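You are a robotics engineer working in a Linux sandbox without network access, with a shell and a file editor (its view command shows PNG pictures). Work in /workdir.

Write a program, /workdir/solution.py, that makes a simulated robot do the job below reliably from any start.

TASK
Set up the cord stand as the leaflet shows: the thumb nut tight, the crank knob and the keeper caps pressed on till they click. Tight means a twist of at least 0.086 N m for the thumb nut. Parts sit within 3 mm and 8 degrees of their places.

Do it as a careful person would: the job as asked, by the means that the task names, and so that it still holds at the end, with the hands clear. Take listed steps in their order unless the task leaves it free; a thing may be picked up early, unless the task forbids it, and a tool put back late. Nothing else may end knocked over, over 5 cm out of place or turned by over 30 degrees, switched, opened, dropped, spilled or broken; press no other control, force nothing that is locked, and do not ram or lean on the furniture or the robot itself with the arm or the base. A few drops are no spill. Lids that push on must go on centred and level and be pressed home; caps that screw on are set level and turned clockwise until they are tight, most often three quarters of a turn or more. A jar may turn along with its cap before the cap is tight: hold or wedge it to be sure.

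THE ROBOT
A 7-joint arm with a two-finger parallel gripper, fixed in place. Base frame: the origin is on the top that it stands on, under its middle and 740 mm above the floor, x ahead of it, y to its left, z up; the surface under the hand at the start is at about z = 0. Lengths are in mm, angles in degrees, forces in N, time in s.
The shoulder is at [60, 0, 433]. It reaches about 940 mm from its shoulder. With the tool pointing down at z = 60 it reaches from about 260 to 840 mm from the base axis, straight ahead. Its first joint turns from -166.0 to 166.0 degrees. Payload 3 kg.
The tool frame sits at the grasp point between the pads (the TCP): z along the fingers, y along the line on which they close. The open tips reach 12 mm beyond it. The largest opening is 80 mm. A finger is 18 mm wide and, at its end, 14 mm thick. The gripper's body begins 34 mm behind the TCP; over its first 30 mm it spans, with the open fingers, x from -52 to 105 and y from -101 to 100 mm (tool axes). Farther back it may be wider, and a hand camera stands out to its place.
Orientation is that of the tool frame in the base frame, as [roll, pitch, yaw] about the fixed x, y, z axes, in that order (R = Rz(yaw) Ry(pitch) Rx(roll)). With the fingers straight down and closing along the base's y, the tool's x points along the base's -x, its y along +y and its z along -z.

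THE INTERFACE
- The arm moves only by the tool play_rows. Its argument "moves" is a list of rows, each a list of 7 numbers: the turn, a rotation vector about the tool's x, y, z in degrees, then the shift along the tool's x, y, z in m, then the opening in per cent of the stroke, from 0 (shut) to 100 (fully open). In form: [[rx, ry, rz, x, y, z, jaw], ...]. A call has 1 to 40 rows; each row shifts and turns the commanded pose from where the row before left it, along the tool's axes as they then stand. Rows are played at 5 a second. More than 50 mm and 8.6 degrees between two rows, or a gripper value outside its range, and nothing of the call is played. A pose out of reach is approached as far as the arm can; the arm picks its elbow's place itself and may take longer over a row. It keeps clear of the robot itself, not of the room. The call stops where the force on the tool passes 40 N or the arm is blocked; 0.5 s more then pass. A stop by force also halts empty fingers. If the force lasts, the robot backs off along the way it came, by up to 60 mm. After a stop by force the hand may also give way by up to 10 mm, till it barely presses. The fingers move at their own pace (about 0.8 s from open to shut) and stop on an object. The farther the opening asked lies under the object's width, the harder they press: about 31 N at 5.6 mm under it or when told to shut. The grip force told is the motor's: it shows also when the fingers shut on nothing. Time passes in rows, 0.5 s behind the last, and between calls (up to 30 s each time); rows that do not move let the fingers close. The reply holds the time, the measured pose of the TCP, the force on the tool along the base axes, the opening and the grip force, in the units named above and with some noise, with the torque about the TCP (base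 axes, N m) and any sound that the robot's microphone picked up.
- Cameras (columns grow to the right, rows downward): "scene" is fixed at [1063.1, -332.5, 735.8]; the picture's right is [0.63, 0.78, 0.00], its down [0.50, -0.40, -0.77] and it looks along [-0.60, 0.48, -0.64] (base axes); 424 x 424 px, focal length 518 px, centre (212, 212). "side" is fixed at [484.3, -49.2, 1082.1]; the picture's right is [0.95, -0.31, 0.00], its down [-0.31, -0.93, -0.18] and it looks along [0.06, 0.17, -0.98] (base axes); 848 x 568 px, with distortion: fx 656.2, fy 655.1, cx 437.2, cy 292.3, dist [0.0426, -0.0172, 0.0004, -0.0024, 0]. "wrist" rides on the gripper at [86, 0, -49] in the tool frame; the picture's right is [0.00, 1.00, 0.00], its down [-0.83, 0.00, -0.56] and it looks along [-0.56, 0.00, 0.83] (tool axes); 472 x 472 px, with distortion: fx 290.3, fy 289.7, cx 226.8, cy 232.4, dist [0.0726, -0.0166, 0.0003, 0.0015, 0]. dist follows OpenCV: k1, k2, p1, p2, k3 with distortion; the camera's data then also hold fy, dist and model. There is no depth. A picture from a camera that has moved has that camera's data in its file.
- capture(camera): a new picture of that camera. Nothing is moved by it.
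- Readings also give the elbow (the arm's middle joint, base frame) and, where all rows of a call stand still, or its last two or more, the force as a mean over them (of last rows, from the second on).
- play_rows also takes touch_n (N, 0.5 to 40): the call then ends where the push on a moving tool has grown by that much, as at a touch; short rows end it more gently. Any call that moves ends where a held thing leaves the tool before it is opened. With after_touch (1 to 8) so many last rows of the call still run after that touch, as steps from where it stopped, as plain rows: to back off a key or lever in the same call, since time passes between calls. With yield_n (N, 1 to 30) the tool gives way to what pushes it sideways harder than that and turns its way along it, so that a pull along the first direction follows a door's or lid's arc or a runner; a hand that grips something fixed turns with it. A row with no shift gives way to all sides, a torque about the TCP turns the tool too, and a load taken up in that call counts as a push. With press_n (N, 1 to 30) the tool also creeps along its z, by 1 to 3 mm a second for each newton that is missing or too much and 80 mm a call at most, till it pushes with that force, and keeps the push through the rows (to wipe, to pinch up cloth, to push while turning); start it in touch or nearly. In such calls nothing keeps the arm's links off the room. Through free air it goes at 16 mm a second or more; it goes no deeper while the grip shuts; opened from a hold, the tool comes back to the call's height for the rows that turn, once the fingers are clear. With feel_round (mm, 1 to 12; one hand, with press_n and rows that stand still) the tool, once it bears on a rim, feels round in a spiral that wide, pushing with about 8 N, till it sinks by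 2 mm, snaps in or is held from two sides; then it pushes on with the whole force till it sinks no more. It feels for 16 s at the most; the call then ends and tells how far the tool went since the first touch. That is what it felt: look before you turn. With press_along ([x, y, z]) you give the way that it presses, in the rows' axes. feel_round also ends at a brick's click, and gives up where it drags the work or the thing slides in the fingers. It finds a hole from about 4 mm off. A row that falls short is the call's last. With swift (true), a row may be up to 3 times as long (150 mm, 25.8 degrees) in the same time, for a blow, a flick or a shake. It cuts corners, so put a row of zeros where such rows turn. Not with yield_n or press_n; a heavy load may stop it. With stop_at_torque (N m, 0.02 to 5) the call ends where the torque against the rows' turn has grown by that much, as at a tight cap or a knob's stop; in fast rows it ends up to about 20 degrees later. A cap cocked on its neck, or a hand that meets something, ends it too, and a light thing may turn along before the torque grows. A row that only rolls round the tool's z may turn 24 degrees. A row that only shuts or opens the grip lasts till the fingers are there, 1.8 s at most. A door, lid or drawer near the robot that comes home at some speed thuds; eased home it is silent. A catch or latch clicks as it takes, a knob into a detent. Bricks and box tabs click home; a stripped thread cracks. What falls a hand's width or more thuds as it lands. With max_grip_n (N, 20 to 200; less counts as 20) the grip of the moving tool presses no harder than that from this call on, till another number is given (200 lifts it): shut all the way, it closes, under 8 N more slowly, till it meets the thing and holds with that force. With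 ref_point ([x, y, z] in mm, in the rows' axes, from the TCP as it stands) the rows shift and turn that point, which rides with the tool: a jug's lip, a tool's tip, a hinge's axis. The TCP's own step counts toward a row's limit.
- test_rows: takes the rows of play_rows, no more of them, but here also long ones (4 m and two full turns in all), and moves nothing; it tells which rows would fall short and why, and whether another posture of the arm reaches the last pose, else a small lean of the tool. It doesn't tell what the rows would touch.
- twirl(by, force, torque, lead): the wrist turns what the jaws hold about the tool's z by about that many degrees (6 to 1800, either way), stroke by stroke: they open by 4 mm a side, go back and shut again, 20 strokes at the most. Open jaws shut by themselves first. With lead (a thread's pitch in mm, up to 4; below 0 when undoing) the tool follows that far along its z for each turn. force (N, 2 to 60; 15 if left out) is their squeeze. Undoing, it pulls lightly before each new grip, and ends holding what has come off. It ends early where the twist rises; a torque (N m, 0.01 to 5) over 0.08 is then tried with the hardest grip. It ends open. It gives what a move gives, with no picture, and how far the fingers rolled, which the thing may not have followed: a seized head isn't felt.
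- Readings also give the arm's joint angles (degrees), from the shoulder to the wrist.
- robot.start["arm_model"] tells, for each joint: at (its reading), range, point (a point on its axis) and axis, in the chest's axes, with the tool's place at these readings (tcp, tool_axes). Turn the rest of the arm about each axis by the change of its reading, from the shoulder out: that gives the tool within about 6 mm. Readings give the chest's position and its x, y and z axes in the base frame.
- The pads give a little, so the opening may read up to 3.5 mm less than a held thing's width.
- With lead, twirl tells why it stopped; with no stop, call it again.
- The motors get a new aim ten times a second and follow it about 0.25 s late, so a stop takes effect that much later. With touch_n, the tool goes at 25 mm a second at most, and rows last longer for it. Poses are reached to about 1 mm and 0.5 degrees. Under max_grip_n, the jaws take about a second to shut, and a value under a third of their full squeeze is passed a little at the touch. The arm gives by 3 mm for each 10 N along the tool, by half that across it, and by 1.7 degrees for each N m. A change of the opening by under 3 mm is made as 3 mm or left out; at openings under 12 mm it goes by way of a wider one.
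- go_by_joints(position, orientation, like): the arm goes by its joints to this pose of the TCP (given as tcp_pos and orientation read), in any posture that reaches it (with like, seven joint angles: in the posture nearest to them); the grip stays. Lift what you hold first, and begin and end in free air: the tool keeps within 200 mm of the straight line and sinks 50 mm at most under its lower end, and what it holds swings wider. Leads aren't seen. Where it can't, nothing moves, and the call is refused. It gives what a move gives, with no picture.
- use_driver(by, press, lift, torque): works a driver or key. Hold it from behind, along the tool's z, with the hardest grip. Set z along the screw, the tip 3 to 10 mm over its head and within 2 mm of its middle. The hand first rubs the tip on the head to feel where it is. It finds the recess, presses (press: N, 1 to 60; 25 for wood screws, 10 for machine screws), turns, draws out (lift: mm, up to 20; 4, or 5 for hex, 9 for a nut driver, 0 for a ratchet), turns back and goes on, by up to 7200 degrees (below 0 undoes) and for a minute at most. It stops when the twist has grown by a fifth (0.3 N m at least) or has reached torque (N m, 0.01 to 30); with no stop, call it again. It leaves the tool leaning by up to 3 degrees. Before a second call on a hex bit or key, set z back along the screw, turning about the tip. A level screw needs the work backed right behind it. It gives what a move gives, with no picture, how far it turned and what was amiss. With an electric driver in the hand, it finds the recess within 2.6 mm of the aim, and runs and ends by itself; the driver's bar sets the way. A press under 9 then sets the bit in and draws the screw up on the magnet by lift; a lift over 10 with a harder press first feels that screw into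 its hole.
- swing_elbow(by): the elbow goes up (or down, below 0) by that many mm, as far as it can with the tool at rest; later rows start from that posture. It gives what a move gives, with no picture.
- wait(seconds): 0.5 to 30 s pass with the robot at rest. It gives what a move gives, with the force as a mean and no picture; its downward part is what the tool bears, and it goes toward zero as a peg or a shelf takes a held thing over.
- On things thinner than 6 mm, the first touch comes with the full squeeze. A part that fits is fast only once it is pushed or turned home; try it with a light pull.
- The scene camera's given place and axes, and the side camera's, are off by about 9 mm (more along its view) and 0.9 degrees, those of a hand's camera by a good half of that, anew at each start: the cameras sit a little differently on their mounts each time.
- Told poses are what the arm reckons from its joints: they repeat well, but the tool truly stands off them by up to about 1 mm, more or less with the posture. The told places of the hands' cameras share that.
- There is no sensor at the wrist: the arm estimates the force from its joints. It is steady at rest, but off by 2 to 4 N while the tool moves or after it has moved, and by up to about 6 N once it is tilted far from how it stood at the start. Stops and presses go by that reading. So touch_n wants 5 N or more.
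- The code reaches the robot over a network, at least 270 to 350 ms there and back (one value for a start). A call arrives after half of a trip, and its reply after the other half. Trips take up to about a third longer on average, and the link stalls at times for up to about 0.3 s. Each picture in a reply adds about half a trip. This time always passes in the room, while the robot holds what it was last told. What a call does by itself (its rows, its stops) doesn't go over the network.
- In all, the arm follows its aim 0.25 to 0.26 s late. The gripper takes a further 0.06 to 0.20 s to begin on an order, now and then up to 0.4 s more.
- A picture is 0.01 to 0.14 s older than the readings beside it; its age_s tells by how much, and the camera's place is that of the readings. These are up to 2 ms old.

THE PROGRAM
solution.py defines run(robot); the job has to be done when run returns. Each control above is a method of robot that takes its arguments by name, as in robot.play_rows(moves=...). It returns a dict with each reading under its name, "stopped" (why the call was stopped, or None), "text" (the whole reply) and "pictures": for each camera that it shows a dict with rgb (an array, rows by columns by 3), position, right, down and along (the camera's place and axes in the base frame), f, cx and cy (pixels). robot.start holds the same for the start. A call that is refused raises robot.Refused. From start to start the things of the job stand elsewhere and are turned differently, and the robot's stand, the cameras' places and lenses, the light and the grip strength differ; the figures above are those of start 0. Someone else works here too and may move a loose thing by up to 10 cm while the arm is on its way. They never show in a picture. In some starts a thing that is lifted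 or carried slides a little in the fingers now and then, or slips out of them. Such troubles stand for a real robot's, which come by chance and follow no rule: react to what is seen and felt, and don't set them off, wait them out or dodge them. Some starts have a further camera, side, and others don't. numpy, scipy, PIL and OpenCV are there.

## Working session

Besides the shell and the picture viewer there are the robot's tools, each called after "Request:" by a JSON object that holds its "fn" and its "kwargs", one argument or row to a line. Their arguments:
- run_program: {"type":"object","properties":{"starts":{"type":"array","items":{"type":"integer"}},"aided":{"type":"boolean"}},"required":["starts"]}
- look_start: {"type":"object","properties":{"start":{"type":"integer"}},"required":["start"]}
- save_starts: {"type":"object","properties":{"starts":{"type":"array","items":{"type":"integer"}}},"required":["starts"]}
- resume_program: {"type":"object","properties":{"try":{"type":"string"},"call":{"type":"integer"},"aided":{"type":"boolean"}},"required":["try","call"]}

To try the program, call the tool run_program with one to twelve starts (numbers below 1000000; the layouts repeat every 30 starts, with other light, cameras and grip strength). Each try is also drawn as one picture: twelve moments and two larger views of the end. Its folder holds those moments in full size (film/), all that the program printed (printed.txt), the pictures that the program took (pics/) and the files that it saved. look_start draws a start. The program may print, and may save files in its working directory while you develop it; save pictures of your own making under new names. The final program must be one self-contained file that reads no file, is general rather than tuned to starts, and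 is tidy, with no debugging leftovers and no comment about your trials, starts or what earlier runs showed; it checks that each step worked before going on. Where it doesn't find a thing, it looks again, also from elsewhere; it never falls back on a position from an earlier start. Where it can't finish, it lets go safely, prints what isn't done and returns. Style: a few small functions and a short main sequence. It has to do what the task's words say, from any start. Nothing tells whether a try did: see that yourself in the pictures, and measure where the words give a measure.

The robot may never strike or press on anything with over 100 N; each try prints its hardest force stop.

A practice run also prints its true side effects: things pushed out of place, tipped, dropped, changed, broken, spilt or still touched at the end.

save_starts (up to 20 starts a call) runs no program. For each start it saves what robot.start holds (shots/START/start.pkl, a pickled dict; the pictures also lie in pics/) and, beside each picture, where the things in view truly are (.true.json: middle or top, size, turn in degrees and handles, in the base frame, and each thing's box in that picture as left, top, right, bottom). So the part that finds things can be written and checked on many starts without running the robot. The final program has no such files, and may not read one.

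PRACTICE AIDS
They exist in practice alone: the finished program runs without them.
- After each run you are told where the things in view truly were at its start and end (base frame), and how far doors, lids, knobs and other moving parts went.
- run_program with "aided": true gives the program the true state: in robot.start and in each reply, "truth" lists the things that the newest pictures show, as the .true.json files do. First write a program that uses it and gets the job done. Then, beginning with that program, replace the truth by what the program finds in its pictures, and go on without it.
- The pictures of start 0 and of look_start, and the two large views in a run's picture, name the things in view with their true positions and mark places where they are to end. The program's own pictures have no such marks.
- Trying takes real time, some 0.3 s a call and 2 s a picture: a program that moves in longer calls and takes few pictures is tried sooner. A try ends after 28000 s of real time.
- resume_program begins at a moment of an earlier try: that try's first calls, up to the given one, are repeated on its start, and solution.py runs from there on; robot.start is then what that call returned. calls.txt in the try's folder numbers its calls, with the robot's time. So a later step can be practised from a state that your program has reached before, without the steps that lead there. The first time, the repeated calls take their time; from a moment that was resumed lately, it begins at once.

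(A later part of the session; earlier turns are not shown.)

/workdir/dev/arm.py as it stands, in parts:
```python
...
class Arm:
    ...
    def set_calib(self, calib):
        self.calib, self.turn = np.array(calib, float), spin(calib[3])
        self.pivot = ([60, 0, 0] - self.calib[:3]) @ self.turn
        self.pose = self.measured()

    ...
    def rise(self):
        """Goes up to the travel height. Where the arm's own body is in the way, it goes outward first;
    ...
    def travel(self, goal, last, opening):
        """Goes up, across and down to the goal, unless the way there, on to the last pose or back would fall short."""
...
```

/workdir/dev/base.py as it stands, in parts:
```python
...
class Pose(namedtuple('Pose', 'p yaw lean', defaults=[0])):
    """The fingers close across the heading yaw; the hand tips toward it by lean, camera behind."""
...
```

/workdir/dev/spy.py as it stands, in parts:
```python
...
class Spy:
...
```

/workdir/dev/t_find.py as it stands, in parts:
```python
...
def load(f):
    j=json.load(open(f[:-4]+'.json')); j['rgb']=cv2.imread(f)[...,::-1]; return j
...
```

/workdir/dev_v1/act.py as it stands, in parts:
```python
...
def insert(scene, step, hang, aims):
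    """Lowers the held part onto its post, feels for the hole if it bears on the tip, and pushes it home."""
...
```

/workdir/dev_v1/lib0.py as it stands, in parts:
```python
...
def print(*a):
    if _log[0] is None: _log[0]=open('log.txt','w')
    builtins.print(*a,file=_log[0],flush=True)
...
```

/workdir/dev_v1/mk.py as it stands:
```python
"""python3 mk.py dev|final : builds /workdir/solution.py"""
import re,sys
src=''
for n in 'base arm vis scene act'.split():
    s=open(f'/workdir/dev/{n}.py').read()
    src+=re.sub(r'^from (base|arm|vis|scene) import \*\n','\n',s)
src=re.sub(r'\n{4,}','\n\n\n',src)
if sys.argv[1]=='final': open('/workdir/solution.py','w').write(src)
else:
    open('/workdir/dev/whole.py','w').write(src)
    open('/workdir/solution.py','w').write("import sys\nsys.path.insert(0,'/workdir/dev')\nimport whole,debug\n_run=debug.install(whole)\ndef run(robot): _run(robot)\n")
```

Request:
{"fn": "run_program", "kwargs": {
  "starts": [306,327,223,202,207,210,211,222,226,232,234,239],
  "aided": true
}}

```text
start 306: the program ran to its end; ended at 1687 s after 847 calls; force stops 0; side effects: none; picture: runs/062_start306/film.png
truly, at the start (base frame, mm): cord spool middle [827.0, 287.0, 37.0], turned 95.0 degrees; guide eye middle [725.0, 343.0, 33.0], turned -45.0 degrees; tension disc middle [412.0, 37.0, 19.0], turned -135.0 degrees; cord spool middle [711.0, 248.0, 37.0], turned 18.0 degrees; guide eye middle [675.0, 294.0, 33.0], turned -45.0 degrees; tension disc middle [373.0, -2.0, 19.0], turned -135.0 degrees; tension spring middle [265.0, 29.0, 17.0], turned -109.0 degrees; measuring wheel middle [444.0, -56.0, 21.0], turned -36.0 degrees; pinch roller middle [300.0, -49.0, 7.0], turned -163.0 degrees; thumb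 nut middle [443.0, 185.0, 16.0], turned -136.0 degrees; crank knob middle [313.0, 25.0, 17.0], turned 51.0 degrees; keeper cap middle [736.0, 447.0, 8.0], turned 10.0 degrees; keeper cap middle [734.0, 384.0, 17.0], turned -72.0 degrees; keeper cap middle [490.0, 278.0, 8.0], turned -147.0 degrees
truly, at the end (base frame, mm): cord spool middle [594.0, 245.0, 51.0], turned 178.0 degrees; guide eye middle [602.0, 156.0, 47.0], turned 45.0 degrees; tension disc middle [550.0, 147.0, 52.0], turned -135.0 degrees; cord spool middle [647.0, 191.0, 51.0], turned 18.0 degrees; guide eye middle [559.0, 199.0, 47.0], turned 45.0 degrees; tension disc middle [550.0, 148.0, 58.0], turned -105.0 degrees; tension spring middle [549.0, 148.0, 69.0], turned -122.0 degrees; measuring wheel middle [510.0, 78.0, 61.0], turned -135.0 degrees; pinch roller middle [471.0, 117.0, 56.0], turned -133.0 degrees; thumb nut middle [550.0, 147.0, 83.0], turned -80.0 degrees; crank knob middle [490.0, 59.0, 74.0], turned 60.0 degrees; keeper cap middle [594.0, 245.0, 88.0], turned 78.0 degrees; keeper cap middle [648.0, 191.0, 88.0], turned -73.0 degrees; keeper cap middle [509.0, 78.0, 81.0], turned -57.0 degrees; cord stand base middle [552.0, 149.0, 51.0], turned -135.0 degrees; cord stand parts board middle [552.0, 149.0, 10.0], turned -135.0 degrees
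The cord stand is set up.

start 327: the program ran to its end; ended at 1773 s after 893 calls; force stops 0; side effects: none; picture: runs/062_start327/film.png
truly, at the start (base frame, mm): cord spool middle [392.0, 81.0, 37.0], turned -112.0 degrees; guide eye middle [329.0, -18.0, 33.0], turned 45.0 degrees; tension disc middle [635.0, -331.0, 19.0], turned -45.0 degrees; cord spool middle [595.0, -62.0, 32.0], turned -125.0 degrees; guide eye middle [378.0, -67.0, 33.0], turned 45.0 degrees; tension disc middle [674.0, -370.0, 19.0], turned -45.0 degrees; tension spring middle [718.0, -520.0, 8.0], turned -41.0 degrees; measuring wheel middle [716.0, -292.0, 21.0], turned -45.0 degrees; pinch roller middle [544.0, -470.0, 7.0], turned -10.0 degrees; thumb nut middle [426.0, -319.0, 7.0], turned 167.0 degrees; crank knob middle [700.0, -491.0, 8.0], turned -36.0 degrees; keeper cap middle [263.0, -152.0, 8.0], turned 128.0 degrees; keeper cap middle [245.0, -12.0, 10.0], turned 39.0 degrees; keeper cap middle [303.0, -293.0, 8.0], turned -98.0 degrees; cord stand leaflet middle [661.0, 61.0, 133.0], turned -44.0 degrees; cord stand base middle [523.0, -191.0, 51.0], turned -45.0 degrees
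truly, at the end (base frame, mm): cord spool middle [482.0, -96.0, 51.0], turned -157.0 degrees; guide eye middle [475.0, -185.0, 47.0], turned -45.0 degrees; tension disc middle [525.0, -193.0, 58.0], turned -90.0 degrees; cord spool middle [427.0, -150.0, 51.0], turned -117.0 degrees; guide eye middle [517.0, -142.0, 47.0], turned -45.0 degrees; tension disc middle [526.0, -193.0, 52.0], turned -30.0 degrees; tension spring middle [525.0, -194.0, 69.0], turned -106.0 degrees; measuring wheel middle [594.0, -234.0, 61.0], turned -47.0 degrees; pinch roller middle [556.0, -273.0, 56.0], turned 50.0 degrees; thumb nut middle [525.0, -193.0, 83.0], turned 160.0 degrees; crank knob middle [613.0, -255.0, 74.0], turned 43.0 degrees; keeper cap middle [594.0, -234.0, 81.0], turned 82.0 degrees; keeper cap middle [427.0, -149.0, 88.0], turned 31.0 degrees; keeper cap middle [481.0, -95.0, 88.0], turned -38.0 degrees; cord stand base middle [524.0, -192.0, 51.0], turned -45.0 degrees; cord stand parts board middle [523.0, -192.0, 10.0], turned -45.0 degrees
The cord stand is set up.

start 223: the program ran to its end; ended at 1736 s after 893 calls; force stops 0; side effects: none; picture: runs/062_start223/film.png
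truly, at the start (base frame, mm): cord spool middle [373.0, 140.0, 37.0], turned -22.0 degrees; guide eye middle [329.0, 53.0, 33.0], turned 45.0 degrees; tension disc middle [635.0, -260.0, 19.0], turned -45.0 degrees; cord spool middle [429.0, 60.0, 37.0], turned 130.0 degrees; guide eye middle [378.0, 3.0, 33.0], turned 45.0 degrees; tension disc middle [674.0, -299.0, 19.0], turned -45.0 degrees; tension spring middle [713.0, -428.0, 8.0], turned 132.0 degrees; measuring wheel middle [740.0, -215.0, 21.0], turned -48.0 degrees; pinch roller middle [507.0, -432.0, 7.0], turned 107.0 degrees; thumb nut middle [455.0, -196.0, 16.0], turned 146.0 degrees; crank knob middle [697.0, -354.0, 17.0], turned 122.0 degrees; keeper cap middle [291.0, 19.0, 17.0], turned 8.0 degrees; keeper cap middle [262.0, 68.0, 8.0], turned 164.0 degrees; keeper cap middle [369.0, -192.0, 8.0], turned 2.0 degrees; cord stand leaflet middle [691.0, 106.0, 133.0], turned -43.0 degrees; green handle middle [371.0, 315.0, 30.0], turned -45.0 degrees
truly, at the end (base frame, mm): cord spool middle [427.0, -77.0, 51.0], turned -36.0 degrees; guide eye middle [474.0, -113.0, 47.0], turned -45.0 degrees; tension disc middle [525.0, -121.0, 52.0], turned 30.0 degrees; cord spool middle [481.0, -24.0, 51.0], turned 130.0 degrees; guide eye middle [516.0, -70.0, 47.0], turned -45.0 degrees; tension disc middle [525.0, -121.0, 58.0], turned -30.0 degrees; tension spring middle [524.0, -121.0, 69.0], turned -108.0 degrees; measuring wheel middle [594.0, -162.0, 61.0], turned -43.0 degrees; pinch roller middle [556.0, -200.0, 56.0], turned 136.0 degrees; thumb nut middle [525.0, -122.0, 83.0], turned 104.0 degrees; crank knob middle [614.0, -182.0, 74.0], turned -113.0 degrees; keeper cap middle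 [481.0, -24.0, 88.0], turned -22.0 degrees; keeper cap middle [427.0, -78.0, 88.0], turned 162.0 degrees; keeper cap middle [594.0, -163.0, 81.0], turned -58.0 degrees; cord stand base middle [523.0, -120.0, 51.0], turned -45.0 degrees; cord stand parts board middle [523.0, -120.0, 10.0], turned -45.0 degrees
measuring wheel: the fingers did not get down to the part
The cord stand is set up.

start 202: the program ran to its end; ended at 1719 s after 875 calls; force stops 0; side effects: none; picture: runs/062_start202/film.png
truly, at the start (base frame, mm): cord spool middle [829.0, 270.0, 37.0], turned 176.0 degrees; guide eye middle [725.0, 343.0, 33.0], turned -45.0 degrees; tension disc middle [412.0, 37.0, 19.0], turned -135.0 degrees; cord spool middle [758.0, 204.0, 37.0], turned 106.0 degrees; guide eye middle [675.0, 294.0, 33.0], turned -45.0 degrees; tension disc middle [373.0, -2.0, 19.0], turned -135.0 degrees; tension spring middle [250.0, 0.0, 8.0], turned -80.0 degrees; measuring wheel middle [462.0, -77.0, 21.0], turned 151.0 degrees; pinch roller middle [281.0, 96.0, 7.0], turned 162.0 degrees; thumb nut middle [443.0, 199.0, 16.0], turned 39.0 degrees; crank knob middle [273.0, -71.0, 8.0], turned 23.0 degrees; keeper cap middle [711.0, 415.0, 17.0], turned -53.0 degrees; keeper cap middle [755.0, 453.0, 8.0], turned -78.0 degrees; keeper cap middle [506.0, 355.0, 8.0], turned -20.0 degrees; cord stand base middle [551.0, 149.0, 51.0], turned -135.0 degrees; cord stand parts board middle [551.0, 149.0, 10.0], turned -135.0 degrees
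truly, at the end (base frame, mm): cord spool middle [594.0, 245.0, 51.0], turned -120.0 degrees; guide eye middle [602.0, 156.0, 47.0], turned 45.0 degrees; tension disc middle [550.0, 147.0, 52.0], turned -120.0 degrees; cord spool middle [648.0, 191.0, 51.0], turned 106.0 degrees; guide eye middle [559.0, 198.0, 47.0], turned 45.0 degrees; tension disc middle [550.0, 147.0, 58.0], turned -90.0 degrees; tension spring middle [550.0, 148.0, 69.0], turned 4.0 degrees; measuring wheel middle [510.0, 78.0, 61.0], turned -135.0 degrees; pinch roller middle [472.0, 116.0, 56.0], turned -135.0 degrees; thumb nut middle [551.0, 147.0, 83.0], turned 76.0 degrees; crank knob middle [490.0, 59.0, 74.0], turned -45.0 degrees; keeper cap middle [510.0, 78.0, 81.0], turned -66.0 degrees; keeper cap middle [594.0, 245.0, 88.0], turned -9.0 degrees; keeper cap middle [648.0, 191.0, 88.0], turned -50.0 degrees; cord stand base middle [552.0, 149.0, 51.0], turned -135.0 degrees; cord stand parts board middle [552.0, 149.0, 10.0], turned -135.0 degrees
pinch roller: the part is no longer there
The cord stand is set up.

start 207: the program ran to its end; ended at 1850 s after 927 calls; force stops 0; side effects: none; picture: runs/062_start207/film.png
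truly, at the start (base frame, mm): cord spool middle [392.0, 81.0, 37.0], turned -112.0 degrees; guide eye middle [329.0, -18.0, 33.0], turned 45.0 degrees; tension disc middle [635.0, -331.0, 19.0], turned -45.0 degrees; cord spool middle [595.0, -62.0, 32.0], turned -125.0 degrees; guide eye middle [378.0, -67.0, 33.0], turned 45.0 degrees; tension disc middle [674.0, -370.0, 19.0], turned -45.0 degrees; tension spring middle [718.0, -520.0, 8.0], turned -41.0 degrees; measuring wheel middle [716.0, -292.0, 21.0], turned -45.0 degrees; pinch roller middle [544.0, -470.0, 7.0], turned -10.0 degrees; thumb nut middle [426.0, -319.0, 7.0], turned 167.0 degrees; crank knob middle [700.0, -491.0, 8.0], turned -36.0 degrees; keeper cap middle [263.0, -152.0, 8.0], turned 128.0 degrees; keeper cap middle [245.0, -12.0, 10.0], turned 39.0 degrees; keeper cap middle [303.0, -293.0, 8.0], turned -98.0 degrees; cord stand base middle [523.0, -191.0, 51.0], turned -45.0 degrees; cord stand leaflet middle [661.0, 61.0, 133.0], turned -44.0 degrees
truly, at the end (base frame, mm): cord spool middle [481.0, -95.0, 51.0], turned -157.0 degrees; guide eye middle [474.0, -185.0, 47.0], turned -45.0 degrees; tension disc middle [524.0, -193.0, 52.0], turned -45.0 degrees; cord spool middle [428.0, -149.0, 51.0], turned -116.0 degrees; guide eye middle [516.0, -142.0, 47.0], turned -45.0 degrees; tension disc middle [525.0, -193.0, 58.0], turned -46.0 degrees; tension spring middle [525.0, -193.0, 69.0], turned -124.0 degrees; measuring wheel middle [594.0, -233.0, 61.0], turned -45.0 degrees; pinch roller middle [556.0, -272.0, 56.0], turned 35.0 degrees; thumb nut middle [525.0, -193.0, 83.0], turned -41.0 degrees; crank knob middle [614.0, -253.0, 74.0], turned 161.0 degrees; keeper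 cap middle [594.0, -234.0, 81.0], turned 83.0 degrees; keeper cap middle [481.0, -95.0, 88.0], turned 49.0 degrees; keeper cap middle [427.0, -149.0, 88.0], turned -98.0 degrees; cord stand base middle [523.0, -191.0, 51.0], turned -45.0 degrees; cord stand parts board middle [523.0, -191.0, 10.0], turned -45.0 degrees
The cord stand is set up.

start 210: the program ran to its end; ended at 1807 s after 917 calls; force stops 0; side effects: none; picture: runs/062_start210/film.png
truly, at the start (base frame, mm): cord spool middle [211.0, 374.0, 33.0], turned -57.0 degrees; guide eye middle [245.0, 220.0, 33.0], turned 90.0 degrees; tension disc middle [683.0, 215.0, 19.0], turned 0.0 degrees; cord spool middle [411.0, 372.0, 33.0], turned 13.0 degrees; guide eye middle [315.0, 220.0, 33.0], turned 90.0 degrees; tension disc middle [738.0, 215.0, 19.0], turned 0.0 degrees; tension spring middle [813.0, 108.0, 5.0], turned -159.0 degrees; measuring wheel middle [700.0, 338.0, 21.0], turned 167.0 degrees; pinch roller middle [776.0, 62.0, 7.0], turned -99.0 degrees; thumb nut middle [493.0, 63.0, 7.0], turned 144.0 degrees; crank knob middle [792.0, 183.0, 17.0], turned 135.0 degrees; keeper cap middle [203.0, 121.0, 17.0], turned 10.0 degrees; keeper cap middle [290.0, 57.0, 8.0], turned -156.0 degrees; keeper cap middle [574.0, 51.0, 8.0], turned 3.0 degrees
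truly, at the end (base frame, mm): cord spool middle [408.0, 272.0, 51.0], turned -27.0 degrees; guide eye middle [466.0, 205.0, 47.0], turned -180.0 degrees; tension disc middle [508.0, 235.0, 52.0], turned 0.0 degrees; cord spool middle [408.0, 197.0, 51.0], turned 59.0 degrees; guide eye middle [466.0, 265.0, 47.0], turned 0.0 degrees; tension disc middle [508.0, 235.0, 58.0], turned 45.0 degrees; tension spring middle [507.0, 235.0, 69.0], turned 140.0 degrees; measuring wheel middle [585.0, 255.0, 61.0], turned 1.0 degrees; pinch roller middle [586.0, 201.0, 56.0], turned -55.0 degrees; thumb nut middle [508.0, 235.0, 83.0], turned 130.0 degrees; crank knob middle [613.0, 255.0, 74.0], turned -56.0 degrees; keeper cap middle [408.0, 197.0, 88.0], turned -30.0 degrees; keeper cap middle [586.0, 255.0, 81.0], turned -140.0 degrees; keeper cap middle [408.0, 273.0, 88.0], turned 33.0 degrees; cord stand base middle [506.0, 235.0, 51.0], turned 0.0 degrees; cord stand parts board middle [505.0, 235.0, 10.0], turned 0.0 degrees
The cord stand is set up.

start 211: the program ran to its end; ended at 1671 s after 850 calls; force stops 0; side effects: none; picture: runs/062_start211/film.png
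truly, at the start (base frame, mm): cord spool middle [402.0, -171.0, 37.0], turned 98.0 degrees; guide eye middle [270.0, -195.0, 33.0], turned 0.0 degrees; tension disc middle [265.0, -633.0, 19.0], turned -90.0 degrees; cord spool middle [380.0, -248.0, 37.0], turned 14.0 degrees; guide eye middle [270.0, -265.0, 33.0], turned 0.0 degrees; tension disc middle [265.0, -688.0, 19.0], turned -90.0 degrees; tension spring middle [147.0, -807.0, 8.0], turned 52.0 degrees; measuring wheel middle [350.0, -663.0, 21.0], turned -90.0 degrees; pinch roller middle [218.0, -692.0, 16.0], turned -75.0 degrees; thumb nut middle [104.0, -432.0, 7.0], turned 114.0 degrees; crank knob middle [177.0, -714.0, 17.0], turned 13.0 degrees; keeper cap middle [61.0, -215.0, 8.0], turned -52.0 degrees; keeper cap middle [281.0, -157.0, 17.0], turned -109.0 degrees; keeper cap middle [53.0, -466.0, 8.0], turned 77.0 degrees; cord stand base middle [285.0, -455.0, 51.0], turned -90.0 degrees; cord stand parts board middle [285.0, -455.0, 10.0], turned -90.0 degrees
truly, at the end (base frame, mm): cord spool middle [247.0, -358.0, 51.0], turned 89.0 degrees; guide eye middle [255.0, -416.0, 47.0], turned 90.0 degrees; tension disc middle [285.0, -458.0, 52.0], turned -75.0 degrees; cord spool middle [323.0, -358.0, 51.0], turned 15.0 degrees; guide eye middle [315.0, -416.0, 47.0], turned -90.0 degrees; tension disc middle [284.0, -458.0, 58.0], turned -135.0 degrees; tension spring middle [285.0, -458.0, 69.0], turned 140.0 degrees; measuring wheel middle [305.0, -535.0, 61.0], turned -90.0 degrees; pinch roller middle [251.0, -536.0, 56.0], turned -60.0 degrees; thumb nut middle [285.0, -458.0, 83.0], turned 82.0 degrees; crank knob middle [305.0, -563.0, 74.0], turned 131.0 degrees; keeper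 cap middle [305.0, -536.0, 81.0], turned -152.0 degrees; keeper cap middle [247.0, -358.0, 88.0], turned -94.0 degrees; keeper cap middle [323.0, -358.0, 88.0], turned 107.0 degrees; cord stand base middle [285.0, -456.0, 51.0], turned -90.0 degrees; cord stand parts board middle [285.0, -455.0, 10.0], turned -90.0 degrees
cord spool: the part has slipped
The cord stand is set up.

start 222: the program ran to its end; ended at 1765 s after 889 calls; force stops 0; side effects: none; picture: runs/062_start222/film.png
truly, at the start (base frame, mm): cord spool middle [771.0, 355.0, 37.0], turned -60.0 degrees; guide eye middle [689.0, 379.0, 33.0], turned -45.0 degrees; tension disc middle [376.0, 72.0, 19.0], turned -135.0 degrees; cord spool middle [772.0, 234.0, 32.0], turned 47.0 degrees; guide eye middle [640.0, 329.0, 33.0], turned -45.0 degrees; tension disc middle [337.0, 33.0, 19.0], turned -135.0 degrees; tension spring middle [286.0, 25.0, 17.0], turned 40.0 degrees; measuring wheel middle [429.0, -20.0, 21.0], turned -14.0 degrees; pinch roller middle [232.0, -79.0, 7.0], turned 41.0 degrees; thumb nut middle [399.0, 209.0, 16.0], turned -137.0 degrees; crank knob middle [228.0, 139.0, 8.0], turned -4.0 degrees; keeper cap middle [586.0, 444.0, 8.0], turned -158.0 degrees; keeper cap middle [707.0, 423.0, 17.0], turned -176.0 degrees; keeper cap middle [465.0, 332.0, 10.0], turned 51.0 degrees; blue cloth middle [394.0, -287.0, 22.0], its own corners [[397.0, -321.0, 9.0], [298.0, -390.0, 10.0], [393.0, -363.0, 25.0], [396.0, -176.0, 1.0]], 21% lying open; cord stand leaflet middle [681.0, -49.0, 133.0], turned -134.0 degrees
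truly, at the end (base frame, mm): cord spool middle [613.0, 227.0, 51.0], turned -15.0 degrees; guide eye middle [567.0, 191.0, 47.0], turned 45.0 degrees; tension disc middle [515.0, 182.0, 52.0], turned -120.0 degrees; cord spool middle [559.0, 281.0, 51.0], turned 178.0 degrees; guide eye middle [524.0, 234.0, 47.0], turned 45.0 degrees; tension disc middle [516.0, 182.0, 58.0], turned -121.0 degrees; tension spring middle [516.0, 182.0, 69.0], turned -25.0 degrees; measuring wheel middle [475.0, 113.0, 61.0], turned -137.0 degrees; pinch roller middle [436.0, 151.0, 56.0], turned -12.0 degrees; thumb nut middle [515.0, 183.0, 83.0], turned -51.0 degrees; crank knob middle [454.0, 94.0, 74.0], turned -57.0 degrees; keeper cap middle [474.0, 113.0, 81.0], turned 113.0 degrees; keeper cap middle [613.0, 227.0, 88.0], turned -176.0 degrees; keeper cap middle [559.0, 280.0, 88.0], turned 60.0 degrees; cord stand base middle [517.0, 184.0, 51.0], turned -135.0 degrees; cord stand parts board middle [517.0, 184.0, 10.0], turned -135.0 degrees
The cord stand is set up.

start 226: the program ran to its end; ended at 1704 s after 856 calls; force stops 0; side effects: none; picture: runs/062_start226/film.png
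truly, at the start (base frame, mm): cord spool middle [310.0, -710.0, 37.0], turned 168.0 degrees; guide eye middle [343.0, -654.0, 33.0], turned -135.0 degrees; tension disc middle [37.0, -341.0, 19.0], turned 135.0 degrees; cord spool middle [245.0, -646.0, 37.0], turned 173.0 degrees; guide eye middle [294.0, -605.0, 33.0], turned -135.0 degrees; tension disc middle [-2.0, -302.0, 19.0], turned 135.0 degrees; tension spring middle [68.0, -269.0, 17.0], turned 128.0 degrees; measuring wheel middle [-71.0, -406.0, 21.0], turned 53.0 degrees; pinch roller middle [-83.0, -172.0, 7.0], turned 117.0 degrees; thumb nut middle [191.0, -264.0, 7.0], turned -69.0 degrees; crank knob middle [-20.0, -199.0, 8.0], turned 162.0 degrees; keeper cap middle [445.0, -506.0, 8.0], turned 134.0 degrees; keeper cap middle [510.0, -567.0, 8.0], turned 29.0 degrees; keeper cap middle [334.0, -432.0, 8.0], turned 171.0 degrees; cord stand base middle [149.0, -481.0, 51.0], turned 135.0 degrees; cord stand parts board middle [149.0, -481.0, 10.0], turned 135.0 degrees
truly, at the end (base frame, mm): cord spool middle [245.0, -523.0, 51.0], turned -148.0 degrees; guide eye middle [156.0, -531.0, 47.0], turned 135.0 degrees; tension disc middle [147.0, -479.0, 52.0], turned 135.0 degrees; cord spool middle [191.0, -577.0, 51.0], turned 173.0 degrees; guide eye middle [198.0, -488.0, 47.0], turned -45.0 degrees; tension disc middle [147.0, -479.0, 58.0], turned 135.0 degrees; tension spring middle [147.0, -479.0, 69.0], turned 98.0 degrees; measuring wheel middle [78.0, -439.0, 61.0], turned 133.0 degrees; pinch roller middle [116.0, -400.0, 56.0], turned 135.0 degrees; thumb nut middle [147.0, -480.0, 83.0], turned -180.0 degrees; crank knob middle [59.0, -418.0, 74.0], turned 142.0 degrees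; keeper cap middle [78.0, -439.0, 81.0], turned 134.0 degrees; keeper cap middle [245.0, -524.0, 88.0], turned 89.0 degrees; keeper cap middle [191.0, -577.0, 88.0], turned 141.0 degrees; cord stand base middle [149.0, -481.0, 51.0], turned 135.0 degrees; cord stand parts board middle [149.0, -481.0, 10.0], turned 135.0 degrees
The cord stand is set up.

start 232: the program ran to its end; ended at 1622 s after 831 calls; force stops 0; side effects: none; picture: runs/062_start232/film.png
truly, at the start (base frame, mm): cord spool middle [829.0, 269.0, 37.0], turned 176.0 degrees; guide eye middle [725.0, 343.0, 33.0], turned -45.0 degrees; tension disc middle [412.0, 37.0, 19.0], turned -135.0 degrees; cord spool middle [758.0, 204.0, 37.0], turned 106.0 degrees; guide eye middle [675.0, 293.0, 33.0], turned -45.0 degrees; tension disc middle [373.0, -2.0, 19.0], turned -135.0 degrees; tension spring middle [250.0, 0.0, 8.0], turned -80.0 degrees; measuring wheel middle [462.0, -77.0, 21.0], turned 151.0 degrees; pinch roller middle [281.0, 96.0, 7.0], turned 162.0 degrees; thumb nut middle [443.0, 199.0, 16.0], turned 39.0 degrees; crank knob middle [273.0, -71.0, 8.0], turned 23.0 degrees; keeper cap middle [711.0, 414.0, 17.0], turned -53.0 degrees; keeper cap middle [755.0, 453.0, 8.0], turned -78.0 degrees; keeper cap middle [506.0, 355.0, 8.0], turned -20.0 degrees; cord stand base middle [552.0, 148.0, 51.0], turned -135.0 degrees; cord stand parts board middle [552.0, 148.0, 10.0], turned -135.0 degrees
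truly, at the end (base frame, mm): cord spool middle [594.0, 245.0, 51.0], turned -120.0 degrees; guide eye middle [602.0, 156.0, 47.0], turned 45.0 degrees; tension disc middle [550.0, 147.0, 52.0], turned -105.0 degrees; cord spool middle [648.0, 191.0, 51.0], turned 151.0 degrees; guide eye middle [559.0, 198.0, 47.0], turned 45.0 degrees; tension disc middle [551.0, 147.0, 58.0], turned -135.0 degrees; tension spring middle [550.0, 147.0, 69.0], turned 18.0 degrees; measuring wheel middle [510.0, 78.0, 61.0], turned -138.0 degrees; pinch roller middle [471.0, 116.0, 56.0], turned 147.0 degrees; thumb nut middle [551.0, 147.0, 83.0], turned 94.0 degrees; crank knob middle [489.0, 59.0, 74.0], turned -19.0 degrees; keeper cap middle [648.0, 191.0, 88.0], turned -98.0 degrees; keeper cap middle [594.0, 245.0, 88.0], turned -14.0 degrees; keeper cap middle [510.0, 78.0, 81.0], turned -51.0 degrees; cord stand base middle [552.0, 148.0, 51.0], turned -135.0 degrees; cord stand parts board middle [552.0, 148.0, 10.0], turned -135.0 degrees
The cord stand is set up.

start 234: the program ran to its end; ended at 1655 s after 835 calls; force stops 0; side effects: none; picture: runs/062_start234/film.png
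truly, at the start (base frame, mm): cord spool middle [719.0, -420.0, 33.0], turned -96.0 degrees; guide eye middle [705.0, -270.0, 33.0], turned -90.0 degrees; tension disc middle [267.0, -265.0, 19.0], turned 180.0 degrees; cord spool middle [626.0, -326.0, 37.0], turned -67.0 degrees; guide eye middle [635.0, -270.0, 33.0], turned -90.0 degrees; tension disc middle [212.0, -265.0, 19.0], turned 180.0 degrees; tension spring middle [126.0, -213.0, 8.0], turned 148.0 degrees; measuring wheel middle [237.0, -350.0, 21.0], turned 180.0 degrees; pinch roller middle [218.0, -166.0, 16.0], turned -11.0 degrees; thumb nut middle [395.0, -114.0, 7.0], turned -129.0 degrees; crank knob middle [211.0, -225.0, 17.0], turned -28.0 degrees; keeper cap middle [669.0, -123.0, 8.0], turned 118.0 degrees; keeper cap middle [749.0, -10.0, 8.0], turned -69.0 degrees; keeper cap middle [632.0, -46.0, 8.0], turned 57.0 degrees
truly, at the end (base frame, mm): cord spool middle [543.0, -247.0, 51.0], turned 39.0 degrees; guide eye middle [485.0, -316.0, 47.0], turned -180.0 degrees; tension disc middle [443.0, -285.0, 52.0], turned 180.0 degrees; cord spool middle [544.0, -324.0, 51.0], turned -38.0 degrees; guide eye middle [485.0, -256.0, 47.0], turned 1.0 degrees; tension disc middle [443.0, -286.0, 58.0], turned -135.0 degrees; tension spring middle [443.0, -285.0, 69.0], turned 133.0 degrees; measuring wheel middle [365.0, -305.0, 61.0], turned -179.0 degrees; pinch roller middle [365.0, -252.0, 56.0], turned -11.0 degrees; thumb nut middle [443.0, -286.0, 83.0], turned 178.0 degrees; crank knob middle [337.0, -306.0, 74.0], turned 4.0 degrees; keeper cap middle [543.0, -248.0, 88.0], turned 166.0 degrees; keeper cap middle [365.0, -306.0, 81.0], turned -25.0 degrees; keeper cap middle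 [543.0, -324.0, 88.0], turned -18.0 degrees; cord stand base middle [445.0, -286.0, 51.0], turned 180.0 degrees; cord stand parts board middle [445.0, -285.0, 10.0], turned 180.0 degrees
The cord stand is set up.

start 239: the program ran to its end; ended at 1664 s after 860 calls; force stops 0; side effects: none; picture: runs/062_start239/film.png
truly, at the start (base frame, mm): cord spool middle [165.0, 416.0, 34.0], turned -153.0 degrees; guide eye middle [195.0, 270.0, 33.0], turned 90.0 degrees; tension disc middle [633.0, 265.0, 19.0], turned 0.0 degrees; cord spool middle [274.0, 404.0, 37.0], turned 123.0 degrees; guide eye middle [265.0, 270.0, 33.0], turned 90.0 degrees; tension disc middle [688.0, 265.0, 19.0], turned 0.0 degrees; tension spring middle [799.0, 217.0, 8.0], turned 16.0 degrees; measuring wheel middle [674.0, 395.0, 21.0], turned -167.0 degrees; pinch roller middle [744.0, 242.0, 16.0], turned -49.0 degrees; thumb nut middle [557.0, 156.0, 8.0], turned -25.0 degrees; crank knob middle [693.0, 104.0, 8.0], turned -74.0 degrees; keeper cap middle [195.0, 151.0, 10.0], turned 4.0 degrees; keeper cap middle [229.0, 274.0, 17.0], turned 90.0 degrees; keeper cap middle [325.0, 97.0, 8.0], turned -45.0 degrees; cord stand base middle [455.0, 285.0, 51.0], turned 0.0 degrees; cord stand parts board middle [455.0, 285.0, 10.0], turned 0.0 degrees
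truly, at the end (base frame, mm): cord spool middle [358.0, 247.0, 51.0], turned -115.0 degrees; guide eye middle [415.0, 255.0, 47.0], turned -180.0 degrees; tension disc middle [458.0, 285.0, 52.0], turned 15.0 degrees; cord spool middle [357.0, 324.0, 51.0], turned 108.0 degrees; guide eye middle [415.0, 315.0, 47.0], turned 180.0 degrees; tension disc middle [457.0, 285.0, 58.0], turned -60.0 degrees; tension spring middle [457.0, 285.0, 69.0], turned 16.0 degrees; measuring wheel middle [536.0, 305.0, 61.0], turned 2.0 degrees; pinch roller middle [535.0, 251.0, 56.0], turned -49.0 degrees; thumb nut middle [457.0, 285.0, 83.0], turned -33.0 degrees; crank knob middle [564.0, 306.0, 74.0], turned -56.0 degrees; keeper cap middle [357.0, 323.0, 88.0], turned -60.0 degrees; keeper cap middle [357.0, 247.0, 88.0], turned 89.0 degrees; keeper cap middle [535.0, 305.0, 81.0], turned -30.0 degrees; cord stand base middle [455.0, 285.0, 51.0], turned 0.0 degrees; cord stand parts board middle [455.0, 285.0, 10.0], turned 0.0 degrees
The cord stand is set up.
```

```bash
cd /workdir && sed -n '630,634p' runs/061_start306/calls.txt | cut -c1-120; cat > solution.py <<'E'
import sys,pickle
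sys.path.insert(0,'/workdir/dev')
import numpy as np, whole as M
from spy import Spy,log
def run(robot):
    D=pickle.load(open('/workdir/runs/061_start306/data.pkl','rb'))
    robot.start.setdefault('arm_model',D['start']['arm_model'])
    arm=M.Arm(Spy(robot)); arm.set_calib(D['calib']); arm.opening,arm.load=0,21.5
    arm.rise(); print('up',arm.pose,arm.reply['joint angles'],arm.gap)
    print(arm.travel(M.Pose(np.array([60.,-200,42]),-76,50),M.Pose(np.array([60.,-200,22]),-76,50),30),arm.pose,arm.reply['joint angles'],arm.gap)
E
```

```text
630 1299.6 s play_rows
631 1304.0 s play_rows
632 1304.4 s test_rows
633 1306.7 s play_rows
634 1308.7 s play_rows
```

Request:
{"fn": "resume_program", "kwargs": {
  "try": "061_start306",
  "call": 632
}}

```text
start 306: the program ran to its end; ended at 1325 s after 14 calls; force stops 0; side effects: none; picture: runs/063_start306/film.png
truly, at the start (base frame, mm): cord spool middle [827.0, 287.0, 37.0], turned 95.0 degrees; guide eye middle [725.0, 343.0, 33.0], turned -45.0 degrees; tension disc middle [412.0, 37.0, 19.0], turned -135.0 degrees; cord spool middle [711.0, 248.0, 37.0], turned 18.0 degrees; guide eye middle [675.0, 294.0, 33.0], turned -45.0 degrees; tension disc middle [373.0, -2.0, 19.0], turned -135.0 degrees; tension spring middle [265.0, 29.0, 17.0], turned -109.0 degrees; measuring wheel middle [444.0, -56.0, 21.0], turned -36.0 degrees; pinch roller middle [300.0, -49.0, 7.0], turned -163.0 degrees; thumb nut middle [443.0, 185.0, 16.0], turned -136.0 degrees; crank knob middle [313.0, 25.0, 17.0], turned 51.0 degrees; keeper cap middle [736.0, 447.0, 8.0], turned 10.0 degrees; keeper cap middle [734.0, 384.0, 17.0], turned -72.0 degrees; keeper cap middle [490.0, 278.0, 8.0],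 turned -147.0 degrees
truly, at the end (base frame, mm): cord spool middle [827.0, 287.0, 37.0], turned 95.0 degrees; guide eye middle [601.0, 156.0, 47.0], turned 45.0 degrees; tension disc middle [549.0, 147.0, 52.0], turned -135.0 degrees; cord spool middle [710.0, 248.0, 37.0], turned 18.0 degrees; guide eye middle [559.0, 198.0, 47.0], turned -135.0 degrees; tension disc middle [549.0, 147.0, 58.0], turned -105.0 degrees; tension spring middle [550.0, 148.0, 69.0], turned -121.0 degrees; measuring wheel middle [509.0, 78.0, 61.0], turned -135.0 degrees; pinch roller middle [470.0, 116.0, 56.0], turned -133.0 degrees; thumb nut middle [550.0, 147.0, 83.0], turned -81.0 degrees; crank knob middle [263.0, 301.0, 8.0], turned 26.0 degrees; keeper cap middle [736.0, 447.0, 8.0], turned 10.0 degrees; keeper cap middle [734.0, 383.0, 17.0], turned -72.0 degrees; keeper cap middle [490.0, 278.0, 8.0], turned -147.0 degrees; cord stand base middle [551.0, 149.0, 51.0], turned -135.0 degrees; cord stand parts board middle [551.0, 149.0, 10.0], turned -135.0 degrees
up Pose(p=array([  60.1, -199.2,  231.5]), yaw=np.float64(-76.09286377277441), lean=0) [37.6, -2.3, 1.2, 157.3, -0.2, 25.0, -109.8] 14.9
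False Pose(p=array([  59.6, -200.4,  141.6]), yaw=np.float64(-76.14944143822738), lean=np.float64(42.10006730823583)) [70.4, 19.8, -20.5, 148.5, -81.0, 35.3, -20.5] 0.0
```

```bash
cd /workdir && cut -c1-250 runs/063_start306/log.txt | tail -12; cd dev && python3 mk.py dev; cat > done.py <<'E'
import sys
E
```

```text
   #2 play_rows 4  t=1309 [364.5, 245.9, 163.0] F [0.0, 0.0, 0.7] gap 14.9 24.0 J [44, 29, 17, 136, 114, -33, -209] ['out of reach, approached as far as the arm can: row 1 (row 1: joint 6, 7 at its end (1 is at the shoulder); short by 6.0 mm and 3.0 
   #3 play_rows 4  t=1311 [371.2, 251.6, 162.1] F [-1.2, -0.5, 3.2] gap 14.9 24.0 J [44, 30, 16, 135, 114, -33, -208] ['out of reach, approached as far as the arm can: row 2 (row 2: joint 6, 7 at its end (1 is at the shoulder); short by 11.0 mm and 7
   #4 play_rows 4  t=1312 [379.0, 256.5, 161.0] F [0.7, -0.4, 1.6] gap 14.9 24.2 J [43, 30, 17, 133, 114, -33, -209] ['out of reach, approached as far as the arm can: row 1 (row 1: joint 6, 7 at its end (1 is at the shoulder); short by 12.0 mm and 1.
   #5 play_rows 4  t=1313 [385.9, 261.7, 160.1] F [-1.2, -0.6, -0.2] gap 14.9 23.9 J [43, 31, 16, 132, 113, -33, -209] ['out of reach, approached as far as the arm can: row 1 (row 1: joint 6, 7 at its end (1 is at the shoulder); short by 21.0 mm and 
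   #6 go_by_joints 0  t=1315 [436.9, 294.3, 186.4] F [-2.5, -1.2, 1.1] gap 14.9 24.0 J [43, 24, 13, 137, 90, -21, -189] 
   #7 go_by_joints 0  t=1317 [449.4, 318.9, 210.9] F [0.0, -3.1, -2.3] gap 14.9 24.0 J [40, 18, 10, 143, 63, -10, -165] 
   #8 go_by_joints 0  t=1318 [433.9, 323.0, 227.2] F [1.3, -1.7, -0.2] gap 14.9 24.1 J [40, 11, 7, 147, 44, 2, -149] 
   #9 go_by_joints 0  t=1320 [401.6, 299.2, 231.5] F [0.6, -2.2, 0.1] gap 14.9 24.0 J [38, 4, 4, 152, 22, 13, -130] 
   #10 go_by_joints 0  t=1321 [367.1, 247.3, 231.6] F [1.4, -0.8, 2.5] gap 14.9 24.4 J [38, -2, 1, 157, 0, 25, -110] 
   #11 go_by_joints 0  t=1323 [367.0, 247.7, 191.3] F [1.3, -0.6, -0.9] gap 14.9 24.2 J [37, 6, 1, 157, -1, 18, -109] 
KEYS {'heard': 'thud'}
   #13 play_rows 10  t=1325 [366.9, 248.4, 141.6] F [-0.1, -0.5, 3.4] gap 0.0 18.6 J [70, 20, -20, 148, -81, 35, -20] ['heard: thud', 'stopped in row 6: the held thing left the tool; the commanded pose is now the measured one']
undefined: set() lines 1336 longest 126
eye [(0, 0, 0, 44, 8), (51, 50, -40, 40, 18), (44, 50, -32, 45, 8)]
```

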